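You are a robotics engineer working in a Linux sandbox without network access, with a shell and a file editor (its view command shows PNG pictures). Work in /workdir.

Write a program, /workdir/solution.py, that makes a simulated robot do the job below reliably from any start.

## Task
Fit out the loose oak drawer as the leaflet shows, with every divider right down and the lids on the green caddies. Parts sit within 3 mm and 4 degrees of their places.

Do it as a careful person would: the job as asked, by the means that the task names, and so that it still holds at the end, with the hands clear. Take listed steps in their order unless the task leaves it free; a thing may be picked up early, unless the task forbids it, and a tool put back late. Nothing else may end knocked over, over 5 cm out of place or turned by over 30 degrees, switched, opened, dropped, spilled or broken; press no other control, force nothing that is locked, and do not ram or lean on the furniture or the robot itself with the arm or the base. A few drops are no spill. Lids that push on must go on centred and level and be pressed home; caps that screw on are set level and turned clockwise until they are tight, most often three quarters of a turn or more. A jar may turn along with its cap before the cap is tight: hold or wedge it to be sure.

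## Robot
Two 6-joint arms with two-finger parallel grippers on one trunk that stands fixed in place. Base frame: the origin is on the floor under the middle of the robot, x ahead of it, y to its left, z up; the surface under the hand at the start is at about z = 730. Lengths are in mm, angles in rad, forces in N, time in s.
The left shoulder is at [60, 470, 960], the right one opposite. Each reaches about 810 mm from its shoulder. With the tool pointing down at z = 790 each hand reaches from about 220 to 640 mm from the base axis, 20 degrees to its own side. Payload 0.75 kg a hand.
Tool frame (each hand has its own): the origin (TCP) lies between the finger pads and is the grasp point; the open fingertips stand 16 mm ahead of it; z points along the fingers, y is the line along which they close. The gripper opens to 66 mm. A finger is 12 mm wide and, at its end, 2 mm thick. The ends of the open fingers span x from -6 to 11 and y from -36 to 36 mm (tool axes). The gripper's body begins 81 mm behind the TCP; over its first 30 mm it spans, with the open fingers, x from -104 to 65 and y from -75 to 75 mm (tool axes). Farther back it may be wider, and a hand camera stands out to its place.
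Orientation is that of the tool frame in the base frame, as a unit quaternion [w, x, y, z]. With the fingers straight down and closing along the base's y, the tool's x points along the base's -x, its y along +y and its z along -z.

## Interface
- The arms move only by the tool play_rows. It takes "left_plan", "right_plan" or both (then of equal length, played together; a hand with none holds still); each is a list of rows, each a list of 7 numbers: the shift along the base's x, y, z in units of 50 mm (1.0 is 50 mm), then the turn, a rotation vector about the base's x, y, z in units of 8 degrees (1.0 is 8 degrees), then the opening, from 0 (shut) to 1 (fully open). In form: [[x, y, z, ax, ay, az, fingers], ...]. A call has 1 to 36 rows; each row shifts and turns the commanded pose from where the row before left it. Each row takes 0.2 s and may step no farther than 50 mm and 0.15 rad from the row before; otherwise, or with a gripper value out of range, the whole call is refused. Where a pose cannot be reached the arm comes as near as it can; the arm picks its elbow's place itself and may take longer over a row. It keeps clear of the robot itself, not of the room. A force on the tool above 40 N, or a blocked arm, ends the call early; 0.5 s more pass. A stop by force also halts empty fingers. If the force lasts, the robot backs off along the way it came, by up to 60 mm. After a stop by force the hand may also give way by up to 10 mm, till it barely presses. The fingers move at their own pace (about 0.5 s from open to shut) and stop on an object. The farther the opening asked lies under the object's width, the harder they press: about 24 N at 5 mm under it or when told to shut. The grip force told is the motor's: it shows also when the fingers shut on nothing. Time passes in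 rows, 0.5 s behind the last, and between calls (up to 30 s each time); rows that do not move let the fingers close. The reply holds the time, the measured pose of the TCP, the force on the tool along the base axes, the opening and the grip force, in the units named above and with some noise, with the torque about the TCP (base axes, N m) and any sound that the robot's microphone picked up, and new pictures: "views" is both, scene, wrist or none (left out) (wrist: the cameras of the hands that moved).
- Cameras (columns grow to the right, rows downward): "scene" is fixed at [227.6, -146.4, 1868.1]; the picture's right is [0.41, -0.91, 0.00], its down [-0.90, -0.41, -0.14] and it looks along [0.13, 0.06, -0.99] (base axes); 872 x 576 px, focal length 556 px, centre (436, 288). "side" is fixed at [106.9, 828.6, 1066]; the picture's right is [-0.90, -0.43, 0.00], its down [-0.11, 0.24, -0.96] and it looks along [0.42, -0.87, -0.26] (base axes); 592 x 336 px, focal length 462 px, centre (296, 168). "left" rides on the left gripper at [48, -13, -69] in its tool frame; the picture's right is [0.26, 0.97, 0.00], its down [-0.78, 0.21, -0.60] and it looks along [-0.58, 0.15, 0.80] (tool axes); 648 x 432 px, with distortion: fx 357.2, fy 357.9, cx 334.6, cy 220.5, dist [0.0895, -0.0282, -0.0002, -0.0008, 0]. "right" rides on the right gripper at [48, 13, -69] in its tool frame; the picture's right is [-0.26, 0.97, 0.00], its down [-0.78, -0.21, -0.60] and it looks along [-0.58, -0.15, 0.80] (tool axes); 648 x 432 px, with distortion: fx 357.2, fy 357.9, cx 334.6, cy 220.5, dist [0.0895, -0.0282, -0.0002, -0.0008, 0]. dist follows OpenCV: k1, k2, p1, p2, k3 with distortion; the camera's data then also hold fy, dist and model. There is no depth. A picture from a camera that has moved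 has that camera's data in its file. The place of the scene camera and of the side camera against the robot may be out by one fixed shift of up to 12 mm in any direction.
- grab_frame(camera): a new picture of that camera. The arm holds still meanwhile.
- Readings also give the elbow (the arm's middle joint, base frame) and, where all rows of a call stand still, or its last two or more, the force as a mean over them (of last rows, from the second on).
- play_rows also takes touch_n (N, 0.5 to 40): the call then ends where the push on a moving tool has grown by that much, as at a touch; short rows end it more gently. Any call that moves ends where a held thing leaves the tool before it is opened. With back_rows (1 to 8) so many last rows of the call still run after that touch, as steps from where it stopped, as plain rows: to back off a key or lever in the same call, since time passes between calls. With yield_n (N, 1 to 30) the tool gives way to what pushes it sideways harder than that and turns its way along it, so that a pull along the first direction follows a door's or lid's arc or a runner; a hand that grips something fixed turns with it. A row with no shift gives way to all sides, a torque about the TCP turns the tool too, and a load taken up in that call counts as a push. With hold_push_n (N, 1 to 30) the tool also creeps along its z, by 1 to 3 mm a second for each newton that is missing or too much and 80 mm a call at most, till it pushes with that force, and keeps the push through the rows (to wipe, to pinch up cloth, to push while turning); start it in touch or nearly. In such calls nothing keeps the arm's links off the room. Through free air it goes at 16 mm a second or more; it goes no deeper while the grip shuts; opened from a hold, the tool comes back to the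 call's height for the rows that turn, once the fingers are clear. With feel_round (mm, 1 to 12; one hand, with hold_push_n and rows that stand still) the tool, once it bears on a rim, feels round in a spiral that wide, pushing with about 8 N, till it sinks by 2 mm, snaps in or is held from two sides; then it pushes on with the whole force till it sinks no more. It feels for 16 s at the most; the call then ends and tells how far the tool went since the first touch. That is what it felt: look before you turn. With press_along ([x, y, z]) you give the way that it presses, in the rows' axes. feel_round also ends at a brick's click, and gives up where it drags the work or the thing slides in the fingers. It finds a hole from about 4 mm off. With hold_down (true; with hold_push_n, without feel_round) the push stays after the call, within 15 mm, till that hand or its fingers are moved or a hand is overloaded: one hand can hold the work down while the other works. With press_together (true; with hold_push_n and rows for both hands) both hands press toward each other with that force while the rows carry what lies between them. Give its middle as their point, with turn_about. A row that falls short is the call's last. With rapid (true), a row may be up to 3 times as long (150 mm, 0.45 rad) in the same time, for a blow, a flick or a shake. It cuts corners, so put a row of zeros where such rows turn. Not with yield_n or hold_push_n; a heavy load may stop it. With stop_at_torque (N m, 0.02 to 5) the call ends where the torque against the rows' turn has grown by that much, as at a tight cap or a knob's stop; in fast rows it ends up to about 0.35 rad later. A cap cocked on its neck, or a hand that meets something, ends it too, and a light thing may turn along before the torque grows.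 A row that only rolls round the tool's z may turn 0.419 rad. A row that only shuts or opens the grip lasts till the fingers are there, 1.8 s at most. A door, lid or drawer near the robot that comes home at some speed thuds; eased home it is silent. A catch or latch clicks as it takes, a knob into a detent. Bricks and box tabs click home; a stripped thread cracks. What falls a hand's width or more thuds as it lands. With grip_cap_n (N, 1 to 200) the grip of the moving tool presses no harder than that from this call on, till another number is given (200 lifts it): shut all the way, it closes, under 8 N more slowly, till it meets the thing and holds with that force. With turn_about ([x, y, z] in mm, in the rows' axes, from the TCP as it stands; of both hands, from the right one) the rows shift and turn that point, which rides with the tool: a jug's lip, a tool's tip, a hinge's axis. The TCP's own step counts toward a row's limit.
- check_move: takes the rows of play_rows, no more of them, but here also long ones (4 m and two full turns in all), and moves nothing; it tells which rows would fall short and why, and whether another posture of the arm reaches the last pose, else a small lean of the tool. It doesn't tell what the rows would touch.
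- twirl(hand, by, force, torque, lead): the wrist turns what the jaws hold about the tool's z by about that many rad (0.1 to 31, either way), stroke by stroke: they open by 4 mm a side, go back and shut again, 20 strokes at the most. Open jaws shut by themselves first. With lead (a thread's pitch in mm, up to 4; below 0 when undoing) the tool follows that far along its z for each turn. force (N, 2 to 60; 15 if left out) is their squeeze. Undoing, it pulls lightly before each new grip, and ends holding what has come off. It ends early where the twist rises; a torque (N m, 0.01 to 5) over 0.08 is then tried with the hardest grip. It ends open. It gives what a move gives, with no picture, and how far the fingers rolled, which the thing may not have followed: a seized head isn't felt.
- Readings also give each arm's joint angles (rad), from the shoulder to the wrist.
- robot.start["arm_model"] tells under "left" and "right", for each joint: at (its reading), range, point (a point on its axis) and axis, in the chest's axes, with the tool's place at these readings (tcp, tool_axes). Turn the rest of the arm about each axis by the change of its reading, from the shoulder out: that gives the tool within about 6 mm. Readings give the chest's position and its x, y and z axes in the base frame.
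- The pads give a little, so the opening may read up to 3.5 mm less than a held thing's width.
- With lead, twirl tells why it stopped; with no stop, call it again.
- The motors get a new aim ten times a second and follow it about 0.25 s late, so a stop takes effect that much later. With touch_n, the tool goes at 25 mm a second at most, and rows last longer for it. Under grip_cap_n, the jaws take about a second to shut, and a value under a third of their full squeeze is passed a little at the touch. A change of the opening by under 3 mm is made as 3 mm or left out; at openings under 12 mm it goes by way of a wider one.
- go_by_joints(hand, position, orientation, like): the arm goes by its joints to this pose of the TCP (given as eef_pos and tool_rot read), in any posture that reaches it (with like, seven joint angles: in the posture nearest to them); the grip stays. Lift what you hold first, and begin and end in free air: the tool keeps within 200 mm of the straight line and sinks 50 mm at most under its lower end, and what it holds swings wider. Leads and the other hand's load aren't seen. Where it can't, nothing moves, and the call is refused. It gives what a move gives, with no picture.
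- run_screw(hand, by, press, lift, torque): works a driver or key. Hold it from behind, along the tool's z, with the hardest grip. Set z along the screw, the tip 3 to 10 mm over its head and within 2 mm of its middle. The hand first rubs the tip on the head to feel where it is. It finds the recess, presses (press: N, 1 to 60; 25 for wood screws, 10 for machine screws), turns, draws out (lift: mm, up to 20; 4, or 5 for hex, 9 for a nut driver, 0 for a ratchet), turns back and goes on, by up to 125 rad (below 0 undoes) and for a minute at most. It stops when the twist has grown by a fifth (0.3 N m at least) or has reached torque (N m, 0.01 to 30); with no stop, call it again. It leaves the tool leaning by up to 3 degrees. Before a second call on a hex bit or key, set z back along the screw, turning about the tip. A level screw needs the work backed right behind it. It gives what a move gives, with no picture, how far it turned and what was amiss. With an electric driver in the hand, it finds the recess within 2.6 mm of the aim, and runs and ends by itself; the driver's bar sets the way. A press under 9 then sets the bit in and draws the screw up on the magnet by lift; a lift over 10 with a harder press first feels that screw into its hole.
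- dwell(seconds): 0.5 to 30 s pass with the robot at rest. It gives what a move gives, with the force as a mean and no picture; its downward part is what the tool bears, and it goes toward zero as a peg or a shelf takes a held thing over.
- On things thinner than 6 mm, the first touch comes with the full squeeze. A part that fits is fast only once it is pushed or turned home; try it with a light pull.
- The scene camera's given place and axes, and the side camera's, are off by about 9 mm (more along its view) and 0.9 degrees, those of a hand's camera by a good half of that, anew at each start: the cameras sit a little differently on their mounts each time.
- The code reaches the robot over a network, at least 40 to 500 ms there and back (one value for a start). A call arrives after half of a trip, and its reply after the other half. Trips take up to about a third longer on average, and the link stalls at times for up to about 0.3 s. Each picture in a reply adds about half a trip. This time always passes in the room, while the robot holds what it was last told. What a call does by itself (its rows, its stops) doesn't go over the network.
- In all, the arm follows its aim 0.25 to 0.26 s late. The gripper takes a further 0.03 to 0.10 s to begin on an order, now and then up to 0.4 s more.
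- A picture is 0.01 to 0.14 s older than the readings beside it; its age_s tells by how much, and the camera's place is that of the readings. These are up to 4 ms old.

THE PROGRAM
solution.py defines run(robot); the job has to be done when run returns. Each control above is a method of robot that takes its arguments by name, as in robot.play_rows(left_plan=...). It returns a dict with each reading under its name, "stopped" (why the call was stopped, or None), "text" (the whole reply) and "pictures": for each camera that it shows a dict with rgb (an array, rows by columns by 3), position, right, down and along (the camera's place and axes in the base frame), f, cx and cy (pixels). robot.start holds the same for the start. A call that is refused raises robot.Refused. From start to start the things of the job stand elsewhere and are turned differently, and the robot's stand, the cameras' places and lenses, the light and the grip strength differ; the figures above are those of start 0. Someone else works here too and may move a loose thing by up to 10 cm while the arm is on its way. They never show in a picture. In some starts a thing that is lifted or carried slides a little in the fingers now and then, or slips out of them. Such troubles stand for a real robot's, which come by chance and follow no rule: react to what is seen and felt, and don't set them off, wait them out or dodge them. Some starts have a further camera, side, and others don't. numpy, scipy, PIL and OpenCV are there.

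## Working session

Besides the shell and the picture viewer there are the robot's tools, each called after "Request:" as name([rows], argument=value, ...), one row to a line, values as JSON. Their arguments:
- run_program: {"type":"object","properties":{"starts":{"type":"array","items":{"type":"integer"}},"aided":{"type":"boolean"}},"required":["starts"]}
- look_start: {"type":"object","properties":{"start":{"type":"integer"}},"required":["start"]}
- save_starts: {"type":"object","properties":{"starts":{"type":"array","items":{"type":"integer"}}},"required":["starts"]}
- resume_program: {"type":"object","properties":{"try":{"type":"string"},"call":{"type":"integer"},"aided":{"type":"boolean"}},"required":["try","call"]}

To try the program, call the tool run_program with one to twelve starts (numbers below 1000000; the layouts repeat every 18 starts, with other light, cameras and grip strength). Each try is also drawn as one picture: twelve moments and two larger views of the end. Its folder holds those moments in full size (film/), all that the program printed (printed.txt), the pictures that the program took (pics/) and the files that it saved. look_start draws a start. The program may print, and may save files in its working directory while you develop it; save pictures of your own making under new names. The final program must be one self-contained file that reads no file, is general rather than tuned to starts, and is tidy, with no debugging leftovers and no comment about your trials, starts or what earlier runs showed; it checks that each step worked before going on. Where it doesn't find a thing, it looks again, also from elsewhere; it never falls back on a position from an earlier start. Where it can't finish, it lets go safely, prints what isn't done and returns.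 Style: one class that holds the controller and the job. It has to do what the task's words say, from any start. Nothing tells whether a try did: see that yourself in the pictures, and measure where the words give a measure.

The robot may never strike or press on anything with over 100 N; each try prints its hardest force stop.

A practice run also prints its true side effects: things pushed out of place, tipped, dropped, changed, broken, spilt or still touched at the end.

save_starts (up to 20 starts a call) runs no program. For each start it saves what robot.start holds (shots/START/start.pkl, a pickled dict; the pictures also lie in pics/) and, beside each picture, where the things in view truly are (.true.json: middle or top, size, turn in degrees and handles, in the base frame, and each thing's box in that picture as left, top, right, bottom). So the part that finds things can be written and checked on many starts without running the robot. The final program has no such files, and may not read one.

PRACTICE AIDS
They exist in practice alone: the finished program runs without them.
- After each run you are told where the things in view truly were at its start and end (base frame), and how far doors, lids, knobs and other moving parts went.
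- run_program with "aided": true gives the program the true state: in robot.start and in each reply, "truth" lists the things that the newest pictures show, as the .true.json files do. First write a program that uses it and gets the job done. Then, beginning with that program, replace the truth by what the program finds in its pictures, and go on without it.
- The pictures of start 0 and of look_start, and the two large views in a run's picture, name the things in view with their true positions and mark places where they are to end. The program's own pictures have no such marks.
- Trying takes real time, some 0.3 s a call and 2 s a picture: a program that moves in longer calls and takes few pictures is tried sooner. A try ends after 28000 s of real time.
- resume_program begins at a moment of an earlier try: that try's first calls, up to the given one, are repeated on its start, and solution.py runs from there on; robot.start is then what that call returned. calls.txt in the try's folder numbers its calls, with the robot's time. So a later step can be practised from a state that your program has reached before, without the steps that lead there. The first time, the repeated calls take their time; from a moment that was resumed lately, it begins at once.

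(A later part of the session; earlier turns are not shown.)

```bash
cd /workdir; cat src/25_arm.py src/35_planning.py
```

```text
# ---------------------------------------------------------------- the arm

SIDE = {"left": -1, "right": 1}
OTHER = {"left": "right", "right": "left"}
DOWN = turn(Y, 180)      # fingers straight down, closing along the base's y
FULL_OPENING, TIP = 66.0, 16.0
UPPER_ARM, FOREARM, HAND = np.array([60.0, 0, 300]), 300.0, 199.7
LONGEST = 588.0          # the greatest distance from shoulder to wrist that is used; the arm is straight at 606
STIFFNESS = np.array([145, 300, 300, 50, 90, 6]) * 1e3   # of the joints, N mm a rad
JOINT_RANGE = np.array([[-2.9, -1.7, 0.1, -2.85, 0.25, -2.85], [2.9, 1.16, 2.9, 2.85, 2.1, 2.85]])


def shoulder(hand):
    return np.array([60.0, -470.0 * SIDE[hand], 960.0])


def links(hand, joints):
    """The frames of the six joints, then that of the tool."""
    angles = np.degrees(joints) * [SIDE[hand], 1, 1, SIDE[hand], 1, SIDE[hand]]
    frames = [pose(shoulder(hand))]
    for shift, axis, angle in zip((0 * Z, 0 * Z, UPPER_ARM, FOREARM * Z, 0 * Z, 0 * Z), (Z, Y, Y, Z, Y, Z), angles):
        frames.append(frames[-1] @ pose(shift) @ turn(axis, angle))
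    return frames[1:] + [frames[-1] @ pose(HAND * Z)]


def joints_for(hand, tool):
    """Joint angles for a tool pose, with the elbow up."""
    upper, lean = np.linalg.norm(UPPER_ARM), np.arctan2(UPPER_ARM[0], UPPER_ARM[2])
    span = tool[:3, 3] - HAND * tool[:3, 2] - shoulder(hand)
    bend = np.arccos(np.clip((span @ span - upper ** 2 - FOREARM ** 2) / (2 * upper * FOREARM), -1, 1))
    swing = np.arctan2(span[1], span[0])
    lift = np.arctan2(np.hypot(*span[:2]), span[2]) - np.arctan2(FOREARM * np.sin(bend), upper + FOREARM * np.cos(bend))
    rest = (turn(Z, np.degrees(swing)) @ turn(Y, np.degrees(lift + bend)))[:3, :3].T @ tool[:3, :3]
    roll, pitch, twist = np.arctan2(rest[1, 2], rest[0, 2]), np.arccos(rest[2, 2]), np.arctan2(rest[2, 1], -rest[2, 0])
    return np.array([swing * SIDE[hand], lift - lean, bend + lean, roll * SIDE[hand], pitch, twist * SIDE[hand]])


def make_arm(hand, reading, mount):
    """All that is known of one arm.

    `errors` are what the readings get wrong: six joint angles, the shoulder's place and the camera's mount.
    A joint trails its `aim` by `sag`, and by `play` more in the direction that it last moved."""
    joints = joints_for(hand, reading)
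    error_sizes = np.r_[0.025, 0.025, 0.03, 0.05, 0.05, 0.04, 20, 20, 8, 7, 7, 7, np.radians([1, 1, 1])]
    return Record(hand=hand, mount=mount, joints=joints, goal=joints, aim=joints, opening=FULL_OPENING,
                  errors=np.zeros(15), error_doubt=np.diag(error_sizes ** 2), looks=0,
                  sag=np.zeros(6), play=np.array([3.5, 22, 7, 4, 4, 4.5]) / 1e3,
                  lag_doubt=np.array([np.diag([0.015, size]) ** 2 for size in (0.002, 0.008, 0.004, 0.003, 0.003, 0.002)]),
                  held=None, grasp=None, grip=None, lens=None)


def tool_at(arm, joints, errors=None):
    """Where the tool truly is at these readings."""
    errors = arm.errors if errors is None else errors
    return pose(errors[6:9]) @ links(arm.hand, joints + errors[:6])[-1]


def camera_at(arm, tool, errors=None):
    return tool @ moved(arm.mount, (arm.errors if errors is None else errors)[9:])


def sensitivity(arm):
    """How the hand's camera moves with each of the arm's errors."""
    cameras = [camera_at(arm, tool_at(arm, arm.joints, errors), errors)
               for errors in arm.errors + 1e-5 * np.eye(16, 15)]
    return np.array([offset(camera, cameras[-1]) for camera in cameras[:-1]]).T / 1e-5


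def give(arm, force):
    """How far the joints have to be led on for the tool to push with this force, and no other."""
    spots = np.array([tool_at(arm, joints)[:3, 3] for joints in arm.joints + 1e-5 * np.eye(7, 6)])
    return (spots[:-1] - spots[-1]) @ force / 1e-5 / STIFFNESS


def readings_for(arm, tool):
    """The joint readings that put the tool there, or as near to there as the arm can safely stretch."""
    *level, up = span(arm, tool)
    excess = np.hypot(*level) - np.sqrt(max((LONGEST + 4) ** 2 - up ** 2, 0))
    shift = arm.errors[6:9] + unit(np.r_[level, 0]) * max(excess, 0)
    return joints_for(arm.hand, pose(-shift) @ tool) - arm.errors[:6]


def span(arm, tool):
    """From the shoulder to the wrist."""
    return tool[:3, 3] - HAND * tool[:3, 2] - shoulder(arm.hand) - arm.errors[6:9]


def strain(arm, tool):
    """How awkward a tool pose is for the arm; infinite where it is out of reach."""
    length = np.linalg.norm(span(arm, tool))
    if not 230 < length < LONGEST or tool[2, 2] > 0.15:
        return np.inf
    joints = readings_for(arm, tool)
    margin = np.minimum(joints - JOINT_RANGE[0], JOINT_RANGE[1] - joints)[3:].min()
    if (np.clip(joints, *JOINT_RANGE) != joints).any():
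        return np.inf
    return (max(length - 530, 0) / 45) ** 2 + (max(0.3 - margin, 0) / 0.25) ** 2


def raised(tool, height):
    """The tool pose, lifted if it is under a height."""
    return pose(Z * max(height - tool[2, 3], 0)) @ tool


# ---------------------------------------------------------------- the room that a hand needs

# Cross-sections of a finger, from the tip back: z, then from and to in x, and in y outward from its pad.
FINGER = np.array([[TIP, -3, 7, 0, 2], [-20, -19, 21, 3, 17], [-44, -25, 27, 5, 25], [-70, -19, 19, 7, 25]])
PALM = np.array([corners(limits) for limits in ((-32, 34, -76, 76, -106, -70), (30, 68, -26, 26, -88, -64),
                                                (-106, -25, -24, 24, -134, -88), (-36, 36, -36, 36, -225, -100))])
PALM_POINTS = skin(PALM, 16)
FOREARM_BOX = corners((-45, 45, -45, 45, -45, FOREARM + 45))
TRUNK = np.array([corners(limits) for limits in ((-300, 216, -700, 700, 0, 838), (-60, 190, 345, 595, 0, 1010),
                                                 (-60, 190, -595, -345, 0, 1010))])


def finger_sections(depths):
    return np.array([np.interp(-np.asarray(depths, float), -FINGER[:, 0], column) for column in FINGER.T]).T


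FINGER_POINTS = np.concatenate([block(np.linspace(x0, x1, 3 + int((x1 - x0) / 14)), (y0, y1), [z]) for z, x0, x1, y0, y1
                                in finger_sections([16, 12, 8, 3, -2, -8, -14, -20, -28, -36, -44, -53, -62])])


def hand_points(opening):
    """Points on the hand's surface, in tool axes."""
    finger = FINGER_POINTS + Y * opening / 2
    return np.r_[finger, finger * [1, -1, 1], PALM_POINTS]


def hand_obstacle(tool, opening):
    """The hand as a thing for the other one to keep clear of."""
    sections = finger_sections([16, 10, 4, -4, -12, -20, -32, -44, -70])
    boxes = [corners((min(a[1], b[1]), max(a[2], b[2]), -b[4] - opening / 2, b[4] + opening / 2, b[0], a[0]))
             for a, b in zip(sections, sections[1:])]
    return obstacle(np.r_[boxes, PALM], tool)


def obstacle(boxes, where):
    return Record(pose=where, seat=None, shape=Record(solids=boxes, boxes=boxes, materials=np.full(len(boxes), UNKNOWN),
                                           bounds=np.array([boxes[:, 0].min(0), boxes[:, 1].max(0)])))



def forearm_frame(arm, tool):
    return pose(arm.errors[6:9]) @ links(arm.hand, readings_for(arm, tool) + arm.errors[:6])[2]


def arm_hulls(arm, tool, opening):
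    """Point sets in the base frame whose convex hulls cover the arm."""
    finger = np.concatenate([block((x0, x1), (y0, 1.3 * y1), [z]) for z, x0, x1, y0, y1 in FINGER]) + Y * opening / 2
    hulls = [place(tool, hull) for hull in (finger, finger * [1, -1, 1], *(block(*box.T) for box in PALM))]
    forearm = place(forearm_frame(arm, tool), block(*FOREARM_BOX.T))
    return hulls + [forearm, np.r_[forearm[::2], shoulder(arm.hand) + block(*[(-55, 55)] * 3)]]


def clearance(points, things, enough=30.0):
    """The least distance from the points to the things, up to `enough`."""
    for thing in things:
        local = place(inverse(thing.pose), points)
        local = local[((local > thing.shape.bounds[0] - enough) & (local < thing.shape.bounds[1] + enough)).all(1)]
        if len(local):
            gaps = np.maximum(thing.shape.solids[:, None, 0] - local, local - thing.shape.solids[:, None, 1])
            enough = min(enough, np.sqrt((np.maximum(gaps, 0) ** 2).sum(2).min()))
            if enough == 0:
                break
    return enough


# ---------------------------------------------------------------- grasps and routes

HAND_OVER_COST, SLIDE_COST, WALL_COST = 2.5, 2.5, 0.3


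def grasps_on(shape):
    """The ways to pinch a part: the tool's pose in the part's frame, the width between the pads and a cost."""
    is_divider, is_lid = shape.kind.endswith("divider"), shape.kind == "lid"
    holds = [(shape.solids[0], np.eye(4), 18 if is_divider else 12, 4.0 * is_lid)]
    if shape.kind == "short divider":
        holds += [(shape.solids[0], np.eye(4), 12, 0.5), (shape.solids[0], np.eye(4), 8, 3)]
    if is_lid:
        holds += [(shape.solids[-1], turn(Z, angle), 13, angle / 150) for angle in (0, 45)]
    if shape.kind.endswith("caddy"):
        holds += [(corners((-27, 27, 22, 27, -29, 29)), turn(Z, angle), 18, WALL_COST) for angle in (0, 90, 180, 270)]
    grasps, itself = [], [obstacle(shape.boxes, np.eye(4))]
    for (box, twist, depth, base_cost), (across, down, along), sign in itertools.product(
            holds, itertools.permutations(np.eye(3)), (-1, 1)):
        width, height, length = (box[1] - box[0]) @ np.c_[across, down, along]
        from_top = not is_divider and (box != shape.solids[0]).any()
        if width > (20 if from_top else 56) or (sign * down[2] >= 0 and (from_top or is_lid and width < 20)):
            continue
        room = int(length / 2 - 14) if length > 60 else 0
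        if depth < 18 and is_divider and width > 10:
            continue
        depth = min(depth, height + 3 if is_lid and height < 6 else height - 1.5)
        for shift, lean, side in itertools.product(np.linspace(-room, room, 1 + 4 * (room > 0) + 2 * (room // 55)),
                                                   (0, -12, 12, -24, 24, -34, 34, -45, 45), (-1, 1)):
            sine, cosine = np.sin(np.radians(lean)), np.cos(np.radians(lean))
            approach = sign * down * cosine + along * sine
            pad = box.mean(0) + along * shift + sign * down * (depth - height / 2 - 4 * cosine - 5 * abs(sine))
            axes = np.c_[np.cross(side * across, approach), side * across, approach]
            tool = twist @ pose(pad - (TIP - 4) * approach - 2 * axes[:, 0], axes)
            patch = pad + block((-6, 0, 6), (-1, 1), [0]) @ [along, across * (width / 2 - 1), down]
            on_wood = ((patch[:, None] >= shape.boxes[:, 0]) & (patch[:, None] <= shape.boxes[:, 1])).all(2).any(1)
            if (on_wood.all() or not is_divider) and clearance(place(tool, PALM_POINTS), itself) > 7 and (
                    clearance(place(tool, hand_points(width + 2)), itself) > 0.5 or is_lid and twist[0, 1]):
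                cost = base_cost + (shift / 90) ** 2 + (lean / 40) ** 2 + 1.5 * (is_divider and width > 10)
                grasps.append(Record(pose=tool, width=width, depth=depth, cost=cost,
                                     plain=lean in (0, -34, 34) and cost < 3.2 and depth > 11.5 + is_divider))
    return grasps


def lined_up(grasp, miss, share=0.0):
    """A part's pose in the tool's frame when the tool is off its grasp by `miss`; the pads leave only a share
    of what lies across them."""
    return inverse(grasp.pose @ moved(np.eye(4), offset(miss, np.eye(4)) * np.resize([1, share], 6)))


def stance_cost(arm, tool, opening, obstacles):
    """What it costs to have the hand there, coming from behind it or from above."""
    cost = strain(arm, tool)
    if cost == np.inf or tool[2, 2] > -0.6 or strain(arm, pose(20 * Z) @ tool) == np.inf:
        return np.inf
    room = clearance(place(tool, hand_points(opening)), obstacles, 6)
    if room < 0.8:
        return np.inf
    behind = np.r_[place(tool, PALM_POINTS), place(tool @ pose(-30 * Z), hand_points(opening))]
    room_behind = clearance(behind, obstacles, 15)
    return np.inf if room_behind < 4 else cost + (1 - room / 6) ** 2 + 2 * (1 - room_behind / 15) ** 2


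def askew(part, grasp, roll, yaw):
    """A grasp on a divider's faces with the hand turned off them, so that the closing fingers right the part.
    Gives the tool's pose in the part's frame and the room that the part takes between the pads."""
    mouth = pose((TIP - grasp.depth) * Z)
    tool = grasp.pose @ mouth @ turn(X, roll) @ turn(Z, yaw) @ inverse(mouth)
    points = place(inverse(tool), part.shape.skin)
    across = points[(np.abs(points[:, 0] - 2) < 7 + 0.45 * (TIP - points[:, 2])) & (points[:, 2] < TIP + 2), 1]
    return tool @ pose(Y * (across.min() + across.max()) / 2), np.ptp(across)


def ways_to_pick(arms, part, grasps, obstacles, rough=False):
    """For each hand and grasp that can take the part: the cost, the tool's pose on the part and the opening."""
    ways = {}
    for arm, (index, grasp) in itertools.product(arms.values(), enumerate(grasps)):
        nominal = part.pose @ grasp.pose
        if nominal[2, 2] > -0.2 or np.linalg.norm(span(arm, nominal)) > LONGEST + 140 * rough:
            continue
        skews = itertools.product((0, -14, 14, -26, 26, -36, 36, -45, 45), (0, -20, 20, -40, 40))
        best = Record(cost=np.inf)
        for roll, yaw in skews if rough and grasp.width < 10 else [(0, 0)]:
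            extra = grasp.cost / 2 + bool(roll or yaw) * (1.5 + (roll / 25) ** 2 + (yaw / 25) ** 2)
            if extra > best.cost or np.linalg.norm(span(arm, nominal @ turn(X, roll) @ turn(Z, yaw))) > LONGEST + 10:
                continue
            tool, width = askew(part, grasp, roll, yaw) if roll or yaw else (grasp.pose, grasp.width)
            for spare, risk in ((22, 0), (9, 0.7)):
                opening = min(width + spare, FULL_OPENING)
                cost = stance_cost(arm, part.pose @ tool, opening, obstacles) + extra + risk
                if cost < best.cost:
                    best = ways[arm.hand, index] = Record(cost=cost, tool=tool, opening=opening)
    return ways


def ways_to_put(arms, grasps, targets, obstacles):
    """For each hand and grasp that can bring the part to one of the target poses: the cost and that target."""
    ways = {}
    for arm, (index, grasp), target in itertools.product(arms.values(), enumerate(grasps), targets):
        cost = stance_cost(arm, target.pose @ grasp.pose, grasp.width + 8, obstacles) + grasp.cost
        if cost < ways.get((arm.hand, index), Record(cost=np.inf)).cost:
            ways[arm.hand, index] = Record(cost=cost, target=target)
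    return ways


def fit_together(given, taken):
    """Whether two hands have room to hold a part by these two grasps at once."""
    if given.pose[:3, 2] @ taken.pose[:3, 2] > 0.75 and np.linalg.norm(given.pose[:3, 3] - taken.pose[:3, 3]) < 70:
        return False
    return clearance(place(taken.pose, hand_points(taken.width + 16)), [hand_obstacle(given.pose, given.width + 16)], 9) == 9


def meeting(giver, given, taker, taken):
    """The pose in which a part can pass from one grasp to another, or None."""
    wrists = {arm.hand: place(grasp, -HAND * Z) for arm, grasp in ((giver, given), (taker, taken))}
    left = unit(wrists["left"] - wrists["right"])
    up = -given[:3, 2] - taken[:3, 2] + 0.05 * given[:3, 0]
    up = unit(up - left * (left @ up))
    level = inverse(pose((given[:3, 3] + taken[:3, 3]) / 2, np.c_[np.cross(left, up), left, up]))
    best, least = None, np.inf
    for ahead, yaw, pitch in itertools.product((330, 390), (0, -25, 25), (0, -25)):
        where = pose([ahead, 0, BOARD_TOP + 215]) @ turn(Z, yaw) @ turn(Y, pitch) @ level
        cost = (abs(yaw) + abs(pitch)) / 100
        for (arm, grasp), back in itertools.product(((giver, given), (taker, taken)), (0, 55)):
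            cost += strain(arm, where @ grasp @ pose(-back * Z)) if cost < least else 0
        if cost < least:
            best, least = where, cost
    return best


def find_route(arms, grasps, starts, ends):
    """The cheapest series of holds (hand, grasp) that leads from a start to an end by hand-overs, and its cost."""
    def rest(hold):
        return ends[hold].cost if hold in ends else HAND_OVER_COST + cheapest[hold[0]]

    cheapest = {hand: min([way.cost + HAND_OVER_COST * (hold[0] == hand) for hold, way in ends.items()] + [np.inf])
                for hand in arms}
    queue = sorted((way.cost + rest(hold), way.cost, (hold,)) for hold, way in starts.items())
    reached, tries = set(), 0
    while queue and ends and tries < 8000:
        total, cost, route = heapq.heappop(queue)
        hand, index = route[-1]
        if route[-1] in reached:
            continue
        if len(route) > 1:
            tries += 1
            giver, given, taken = arms[route[-2][0]], grasps[route[-2][1]], grasps[index]
            if not fit_together(given, taken) or meeting(giver, given.pose, arms[hand], taken.pose) is None:
                continue
        if route[-1] in ends:
            return route, total
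        reached.add(route[-1])
        for hold in itertools.product([OTHER[hand]], range(len(grasps))):
            if hold in ends or grasps[hold[1]].plain and len(route) < 3:
                onward = cost + HAND_OVER_COST + (0 if hold in ends else grasps[hold[1]].cost / 2)
                heapq.heappush(queue, (onward + rest(hold), onward, route + (hold,)))
    return None, np.inf
```

```bash
cd /workdir; sed -n 1,400p src/50_job.py
```

```text
# ---------------------------------------------------------------- the controller and the job

ATTEMPTS = 25


class Trouble(Exception):
    """A step did not go as planned; the things have to be looked for anew."""


class DrawerFitter:
    """Moves the two arms, keeps a model of the bench from the pictures, and fits out the drawer."""

    def __init__(self, robot):
        self.robot, self.reply = robot, robot.start
        self.arms = {}
        for hand in SIDE:
            lens = make_view(robot.start["pictures"][hand])
            self.arms[hand] = make_arm(hand, self.reading(hand), inverse(self.reading(hand)) @ lens.pose)
            self.arms[hand].lens = lens
        self.scene = self.board = self.drawer = self.home = None    # home is where the drawer stood at first
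        self.parts = []
        self.grasps = {kind: grasps_on(SHAPES[kind]) for kind in KIT}

    # ------------------------------------------------------------ moving

    def reading(self, hand):
        w, *xyz = self.reply[hand + "_tool_rot"]
        return pose(self.reply[hand + "_eef_pos"], Rotation.from_quat([*xyz, w]).as_matrix())

    def sense(self, reply):
        self.reply = reply
        for arm in self.arms.values():
            arm.joints = joints_for(arm.hand, self.reading(arm.hand))
            if arm.held:
                arm.held.pose = self.tool(arm) @ arm.grip

    def tool(self, arm):
        return tool_at(arm, arm.joints)

    def width(self, arm):
        return self.reply[arm.hand + "_gripper_width"]

    def play(self, arm, rows):
        for first in range(0, len(rows), 36):
            plan = [[*map(float, row), arm.opening / FULL_OPENING] for row in rows[first:first + 36]]
            self.sense(self.robot.play_rows(**{arm.hand + "_plan": plan}))
            short = np.linalg.norm(offset(self.tool(arm), tool_at(arm, arm.goal))[:3]) > 15
            if self.reply["stopped"] or short and "out of reach" in self.reply["text"]:
                arm.goal, arm.aim = arm.joints, arm.joints + arm.sag
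                arm.lag_doubt[:, 0, 0] += 0.01 ** 2
                raise Trouble(f"the {arm.hand} arm was stopped: {self.reply['stopped'] or 'out of reach'}")

    def drive(self, arm, path, pace=40.0, pushing=False, free=True):
        """Leads the joints through a list of readings, at so many mm a row, allowing for their friction.

        While `pushing`, the path goes on from the last goal, so that the push is kept. Where a `free` move ends
        tells more about the friction."""
        begin = arm.joints
        at = arm.goal if pushing else begin
        lag, legs, course = arm.aim - at, [], np.zeros(6)
        for joints in path:
            moving = np.abs(joints - at) > 0.0008
            course = np.where(moving, np.sign(joints - at), course)
            needed = np.where(moving, arm.sag + arm.play * course, np.clip(lag, arm.sag - arm.play, arm.sag + arm.play))
            legs += [(at + needed, max(pace, 30))] * bool(np.abs(needed - lag).max() > 0.004) + [(joints + needed, pace)]
            at, lag = joints, needed
        commands = [links(arm.hand, arm.aim)[-1]]
        for aim, speed in legs:
            trace = [links(arm.hand, joints)[-1] for joints in np.linspace(arm.aim, aim, 5)]
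            steps = np.array([offset(b, a) for a, b in zip(trace, trace[1:])])
            size = 4 * max(np.linalg.norm(steps[:, :3], axis=1).max(), 330 * np.linalg.norm(steps[:, 3:], axis=1).max())
            commands += [links(arm.hand, joints)[-1] for joints in np.linspace(arm.aim, aim, int(size / speed) + 2)[1:]]
            arm.aim = aim
        arm.goal = at
        self.play(arm, [offset(b, a) / np.repeat([50, np.radians(8)], 3) for a, b in zip(commands, commands[1:])])
        if free and not pushing:
            self.learn_lag(arm, course, arm.joints - begin)

    def learn_lag(self, arm, course, travelled):
        """Updates each joint's sag and play from where a free move has ended."""
        arm.lag_doubt += np.diag([0.03, 0.003]) ** 2 * np.linalg.norm(travelled) + np.diag([5e-4, 2e-4]) ** 2
        for joint in np.flatnonzero(course):
            factors = np.array([1, course[joint]])
            surprise = (arm.aim - arm.joints - arm.sag - arm.play * course)[joint]
            if abs(travelled[joint]) > 0.001 or surprise * course[joint] > 0:
                doubt = arm.lag_doubt[joint]
                gain = doubt @ factors / (factors @ doubt @ factors + 0.002 ** 2)
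                arm.sag[joint] += gain[0] * surprise
                arm.play[joint] = np.clip(arm.play[joint] + gain[1] * surprise, 0.001, 0.045)
                doubt -= np.outer(gain, factors @ doubt)

    def line(self, arm, start, end, pitch=25.0):
        """The readings along a straight move of the tool."""
        step = offset(end, start)
        count = int(max(np.linalg.norm(step[:3]), 200 * np.linalg.norm(step[3:])) / pitch) + 1
        return [readings_for(arm, moved(start, step * k / count)) for k in range(1, count + 1)]

    def move(self, arm, tool, pace=15.0, free=True):
        self.drive(arm, self.line(arm, self.tool(arm), tool), pace, free=free)

    def settle(self, arm, tool, tolerance=1.0, lever=60.0, tries=4):
        """Moves to a pose until points `lever` mm from the tool are within the tolerance."""
        for _ in range(tries):
            error = offset(tool, self.tool(arm))
            if max(np.linalg.norm(error[:3]), lever * np.linalg.norm(error[3:])) < tolerance:
                return
            self.move(arm, tool)

    def fingers(self, arm, opening):
        arm.opening = min(opening, FULL_OPENING)
        self.play(arm, [np.zeros(6)] * 2)

    def trunk(self):
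        return obstacle(TRUNK, pose(np.mean([arm.errors[6:9] for arm in self.arms.values()], axis=0)))

    def surroundings(self, *but):
        """The known things, except some."""
        fixed = [self.trunk(), make_thing(TABLE, self.board.pose), make_thing(BACKDROP, self.board.pose), self.board]
        return [thing for thing in fixed + [self.drawer] + self.parts if not any(thing is other for other in but)]

    def other_arm(self, arm):
        """The other arm as obstacles."""
        other = self.arms[OTHER[arm.hand]]
        tool = self.tool(other)
        return [hand_obstacle(tool, self.width(other)), obstacle(FOREARM_BOX[None], forearm_frame(other, tool))]

    def body_points(self, arm, opening):
        points = hand_points(opening)
        return np.r_[points, place(arm.grip, arm.held.shape.outline)] if arm.held else points

    def way_to(self, arm, end, opening):
        """A path of readings to a pose, over the things and past the other arm, and how tight it is (0 to 1)."""
        start, points = self.tool(arm), self.body_points(arm, opening)
        obstacles = self.surroundings(arm.held) + self.other_arm(arm)
        ends = [(tool[:3, 3], clearance(place(tool, points), obstacles)) for tool in (start, end)]
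        best, least = None, np.inf
        for aside, back, height in itertools.product((0, 110), (0, 80), (0, 110, 150, 200, 260, 340)):
            stops = [start, *[raised(tool @ pose(-back * Z), BOARD_TOP + height) for tool in (start, end)], end]
            first, last = (readings_for(arm, pose(-SIDE[arm.hand] * aside * Y) @ stop) for stop in stops[1:3])
            rise, fall = self.line(arm, *stops[:2]), [readings_for(arm, stops[2])] + self.line(arm, *stops[2:])
            path, tightness = rise + [first, last] + fall, 0
            for joints in [joints for a, b in zip(path, path[1:])
                           for joints in np.linspace(a, b, int(np.abs(b - a).max() / 0.06) + 2)[1:]]:
                tool = tool_at(arm, joints)
                wanted = min(25, *[0.8 * room + 0.15 * np.linalg.norm(tool[:3, 3] - spot) for spot, room in ends])
                tightness = max(tightness, (wanted - clearance(place(tool, points), obstacles, wanted)) / (wanted + 2))
                if tightness >= least:
                    break
            if tightness < least:
                best, least = path, tightness
            if least < 0.1:
                break
        return best, least

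    def travel(self, arm, tool, opening=None):
        """Takes the hand through free air to a pose; an idle other arm makes room for it."""
        opening = arm.opening if opening is None else opening
        widest, other = max(opening, self.width(arm)), self.arms[OTHER[arm.hand]]
        path, tightness = self.way_to(arm, tool, widest)
        room = clearance(place(tool, self.body_points(arm, widest)), self.other_arm(arm), 60)
        if (tightness > 0.3 or room < 60) and not other.held and not self.is_parked(other):
            self.park(other)
            path, tightness = self.way_to(arm, tool, widest)
        if tightness > 0.8:
            raise Trouble(f"the {arm.hand} hand has no clear way")
        arm.opening = opening
        self.drive(arm, path, 32 if arm.held else 42)

    def parking(self, arm):
        return pose([230, -600 * SIDE[arm.hand], 1040]) @ turn(Z, -40 * SIDE[arm.hand]) @ DOWN

    def is_parked(self, arm):
        return np.linalg.norm(offset(self.tool(arm), self.parking(arm))[:3]) < 60

    def park(self, arm):
        """Takes an arm out to its side, where it hides nothing from the scene camera."""
        if self.is_parked(arm):
            return
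        if self.board is None:
            above = raised(self.tool(arm), 1020)
            self.drive(arm, self.line(arm, self.tool(arm), above) + [readings_for(arm, self.parking(arm))])
        else:
            self.drive(arm, self.way_to(arm, self.parking(arm), max(arm.opening, self.width(arm)))[0])

    # ------------------------------------------------------------ looking

    def mask_arms(self, view, own=None):
        """Takes the robot's arms out of a view's free pixels."""
        for arm in self.arms.values():
            hulls = arm_hulls(arm, self.tool(arm), self.width(arm))
            cover(view, hulls[:2] if arm is own else hulls, 5 if arm.looks > 3 else 16)

    def hand_views(self, arms):
        """New views of these arms' cameras, placed by what is known of the arms' errors."""
        plans = {arm.hand + "_plan": [[0.0] * 6 + [arm.opening / FULL_OPENING]] for arm in arms}
        self.sense(self.robot.play_rows(**plans, views="wrist"))
        views = []
        for arm in arms:
            view = make_view(self.reply["pictures"][arm.hand])
            view.arm, view.levers = arm, sensitivity(arm)
            view.pose = view.expected = camera_at(arm, self.tool(arm))
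            view.doubt = view.levers @ arm.error_doubt @ view.levers.T + spread(0.7, 0.13)
            self.mask_arms(view, arm)
            views.append(view)
        return views

    def calibrate(self, view):
        """Corrects an arm's errors by where its camera has turned out to be."""
        arm = view.arm
        gain = arm.error_doubt @ view.levers.T @ np.linalg.inv(view.doubt)
        change = gain @ offset(view.pose, view.expected)
        arm.errors = arm.errors + change
        arm.error_doubt += np.diag((0.08 * change) ** 2) - gain @ (view.doubt - view.covariance) @ gain.T
        arm.error_doubt[:9, :9] += np.diag([0.0004] * 6 + [0.15] * 3) ** 2
        arm.looks += 1

    def look(self, arms, doubts=()):
        """Takes pictures with hand cameras and fits the cameras, the drawer and the things in doubt to them."""
        views = self.hand_views(arms)
        if not any(thing is self.drawer for thing, _ in doubts):
            doubts = [(self.drawer, resting(1.2, 0.35)), *doubts]
        things = [thing for thing, _ in doubts]
        before = [thing.pose for thing in things]
        slips = {id(arm.held): self.in_hand(arm, spread((4.5, 0, 5), (0, 5, 0))) for arm in arms if arm.held}
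        knocks = [slips.get(id(thing), 8 * doubt) for thing, doubt in doubts]
        calibrated = register(views, [self.board, self.drawer], doubts, knocks, self.surroundings())
        for view in views:
            if view.agree > 0.62 and view.seen > 60:
                self.calibrate(view)
        for thing, old in zip(things, before):
            if thing.agree < 0.45:
                thing.pose = old
        if self.drawer.agree < 0.4 and self.drawer.seen > 80 and calibrated:
            raise Trouble("the drawer is not where it was")
        self.drawer.pose = on_board(self.drawer.pose)
        for part in things:
            if part is not self.drawer and part.seat is not None:
                part.seat = inverse(self.drawer.pose) @ part.pose
        self.carry_fitted()
        return views

    def carry_fitted(self):
        """Lets the parts in the drawer follow it."""
        for part in self.parts:
            if part.seat is not None:
                part.pose = self.drawer.pose @ part.seat

    def lens(self, arm):
        """The hand's camera as a view in tool axes, without the fingers and the picture's margin."""
        lens = Record(**{**vars(arm.lens), "pose": camera_at(arm, np.eye(4)), "free": arm.lens.free.copy()})
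        cover(lens, arm_hulls(arm, np.eye(4), FULL_OPENING)[:2], 12)
        lens.free[:15] = lens.free[-15:] = lens.free[:, :15] = lens.free[:, -15:] = False
        return lens

    def viewpoints(self, arm, points, distances=(190, 250, 320), yaws=range(0, 360, 20), leans=(0, -17, 17),
                   room=25.0, also=()):
        """For each attitude of the hand, the pose from which its camera shows the points best: worth and pose."""
        lens, body = self.lens(arm), hand_points(FULL_OPENING)
        ahead = [lens.pose[:3, 3] + distance * sight_lines(lens, np.array([lens.centre[0], row]))
                 for distance in distances for row in (95, 190)]
        obstacles = self.surroundings() + self.other_arm(arm) + list(also)
        solid, found = [thing for thing in obstacles if thing.shape is not BACKDROP], []
        for yaw, lean in itertools.product(yaws, leans):
            options = []
            for spot in ahead:
                tool = pose(points.mean(0)) @ turn(Z, yaw) @ DOWN @ turn(Y, lean) @ pose(-spot)
                if self.awkwardness(arm, tool) < 1 and clearance(place(tool, body), obstacles, room) == room:
                    rays = place(tool, lens.pose[:3, 3]) - points
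                    length = np.linalg.norm(rays, axis=1)
                    worth = np.sqrt(np.clip(rays[:, 2] / length, 0, 0.7)) * 250 / (length + 80)
                    worth *= lookup(lens.free, project(lens, place(inverse(tool), points)))
                    worth *= cast(solid, points[0] + rays[0], -unit(rays))[0] > length - 3
                    options += [(worth.mean() - self.awkwardness(arm, tool), tool)] * bool(worth.any())
            found += sorted(options, key=lambda option: option[0])[-1:]
        return sorted(found, key=lambda option: -option[0])

    def awkwardness(self, arm, tool):
        return 0.03 * strain(arm, tool) + 0.015 * np.abs(readings_for(arm, tool) - arm.joints).sum()

    def go_to_first(self, arm, options):
        """Takes the open hand to the first of these poses that it has a clear way to."""
        for _, tool in options[:6]:
            if self.way_to(arm, tool, FULL_OPENING)[1] < 0.3 or not self.arms[OTHER[arm.hand]].held:
                self.travel(arm, tool, FULL_OPENING)
                return True
        return False

    # ------------------------------------------------------------ finding the things

    def scene_view(self):
        """A new view of the fixed camera, with both arms out of its way."""
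        for arm in self.arms.values():
            self.park(arm)
        view = make_view(self.robot.grab_frame(camera="scene")["pictures"]["scene"])
        view.pose = view.pose if self.scene is None else self.scene
        self.mask_arms(view)
        return view

    def find_bench(self, view):
        """Finds the board and the drawer. The board as the fixed camera sees it sets the frame for all else."""
        board = make_thing(SHAPES["board"], pose([480, 0, BOARD_TOP]))
        sweep(view, board, [board, make_thing(TABLE, board.pose)], 190, 10)
        drawer = make_thing(SHAPES["drawer"], board.pose)
        world = [make_thing(TABLE, board.pose), make_thing(BACKDROP, board.pose), board, drawer]
        sweep(view, drawer, world, 130, 14)
        balance(view, world)
        fit([view], [board, drawer], world, [(view, spread(10, 1)), (board, resting(40, 3)), (drawer, resting(40, 3))], WIDE)
        if min(board.agree, drawer.agree) < 0.5:
            raise Trouble("the board and the drawer are not in sight")
        board.pose, drawer.pose, self.home = on_board(board.pose), on_board(drawer.pose), on_board(drawer.pose)
        self.scene, self.board, self.drawer = view.pose, board, drawer

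    def review(self, view):
        """Follows the drawer in a view of the fixed camera, and doubts the loose parts that have left their places."""
        balance(view, self.surroundings())
        for mm, degrees in ((0, 0), (110, 25)):
            if mm:
                sweep(view, self.drawer, self.surroundings(*self.parts), mm, degrees)
                self.carry_fitted()
            fit([view], [self.drawer], self.surroundings(), [(self.drawer, resting(5, 2))], WIDE)
            self.drawer.pose = on_board(self.drawer.pose)
            self.carry_fitted()
            if self.drawer.agree > 0.6:
                break
        else:
            raise Trouble("the drawer is not in sight")
        for part in self.parts:
            if part.seat is None:
                twin = make_thing(part.shape, part.pose)
                fit([view], [twin], self.surroundings(part) + [twin], [(twin, resting(3, 3))], WIDE[2:])
                shift = np.abs(corner_shifts(part.shape, twin.pose, part.pose)).max()
                part.sure &= twin.seen < 6 or twin.agree > 0.55 and shift < 3.5

    def take_bearings(self):
        """Has each hand look at the bench from several sides, which tells the errors of its arm; gives the views."""
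        views = []
        for arm in self.arms.values():
            side = -SIDE[arm.hand]
            for along, yaw, lean in ((110, -20, 0), (290, 50, 0), (60, -90, 10), (200, -30, -25), (370, 0, 25),
                                     (150, -140, 0), (380, -60, -10)):
                points = place(self.board.pose, block((-120, 0, 120), side * (along + np.array([-90, 0, 90])), [45]))
                if self.go_to_first(arm, self.viewpoints(arm, points, (280, 360), side * (yaw + np.array([-20, 0, 20])),
                                                         [lean], 70 if arm.looks < 2 else 40)):
                    views += self.look([arm])
            self.park(arm)
        return views

    def missing(self):
        return KIT - Counter(part.kind for part in self.parts)

    def recognise(self, views):
        """Seeks all parts that are not known for sure in these views."""
        self.parts = [part for part in self.parts if part.sure]
        if not self.missing():
            return
        random, world, found = np.random.default_rng(len(views)), self.surroundings(), []
        evidences = [make_evidence(view, world) for view in views]
        for kind in sorted(self.missing().elements(), key=HUNTING_ORDER.index):
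            seats = [self.drawer.pose @ seat for wanted, seat in self.open_seats() if wanted == kind]
            part = hunt(SHAPES[kind], evidences, ground_of(world + found, self.board), seats, random)
            if part and part.support > max(0.5 * part.shown, 1500):
                found.append(part)
                for evidence in evidences:
                    explain(evidence, [part])
        fit(views, [self.board, self.drawer] + self.parts + found, world + found,
            [(view, spread(0.7, 0.13)) for view in views[1:]] + [(part, spread(2.5, 4)) for part in found],
            WIDE[1:], spacing=8)
        for part in found:
            part.margin = tell_notches(views, part, world + found) if part.kind in NOTCHES else np.inf
        for part in sorted(found, key=lambda part: -part.margin):
            part.sure = (len(views) > 1 and part.kind in self.missing()
                         and part.agree > 0.65 and part.seen > 70 and part.margin > 2.5)
            in_drawer = inverse(self.drawer.pose) @ part.pose
            part.seat = in_drawer if (np.abs(in_drawer[:2, 3]) < [138, 160]).all() else None
            self.parts.append(part)

    def examine(self, part, views):
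        """Looks at a part from near by, at its face and from elsewhere than in these views; gives the new view."""
        points, options = place(part.pose, block(*part.shape.solids[0].T)), []
        eyes = np.array([view.pose[:3, 3] for view in views] + [1e4 * Z])
        for arm in self.arms.values():
            for worth, tool in self.viewpoints(arm, points, leans=(0, -17, -34, -50, 17)):
                eye = camera_at(arm, tool)[:3, 3]
                worth *= min(np.linalg.norm(eyes - eye, axis=1).min() / 150, 1)
                options.append((worth * (0.4 + abs(unit(eye - part.pose[:3, 3]) @ part.pose[:3, 1])), arm, tool))
        if not options:
            return []
        _, arm, tool = max(options, key=lambda option: option[0])
        self.travel(arm, tool, FULL_OPENING)
        return self.look([arm])

    def survey(self):
        """Seeks all things that are not known for sure: with the fixed camera, then with those of the hands."""
        views = [self.scene_view()]
        if self.board is None:
            self.find_bench(views[0])
        self.review(views[0])
        self.recognise(views)
```

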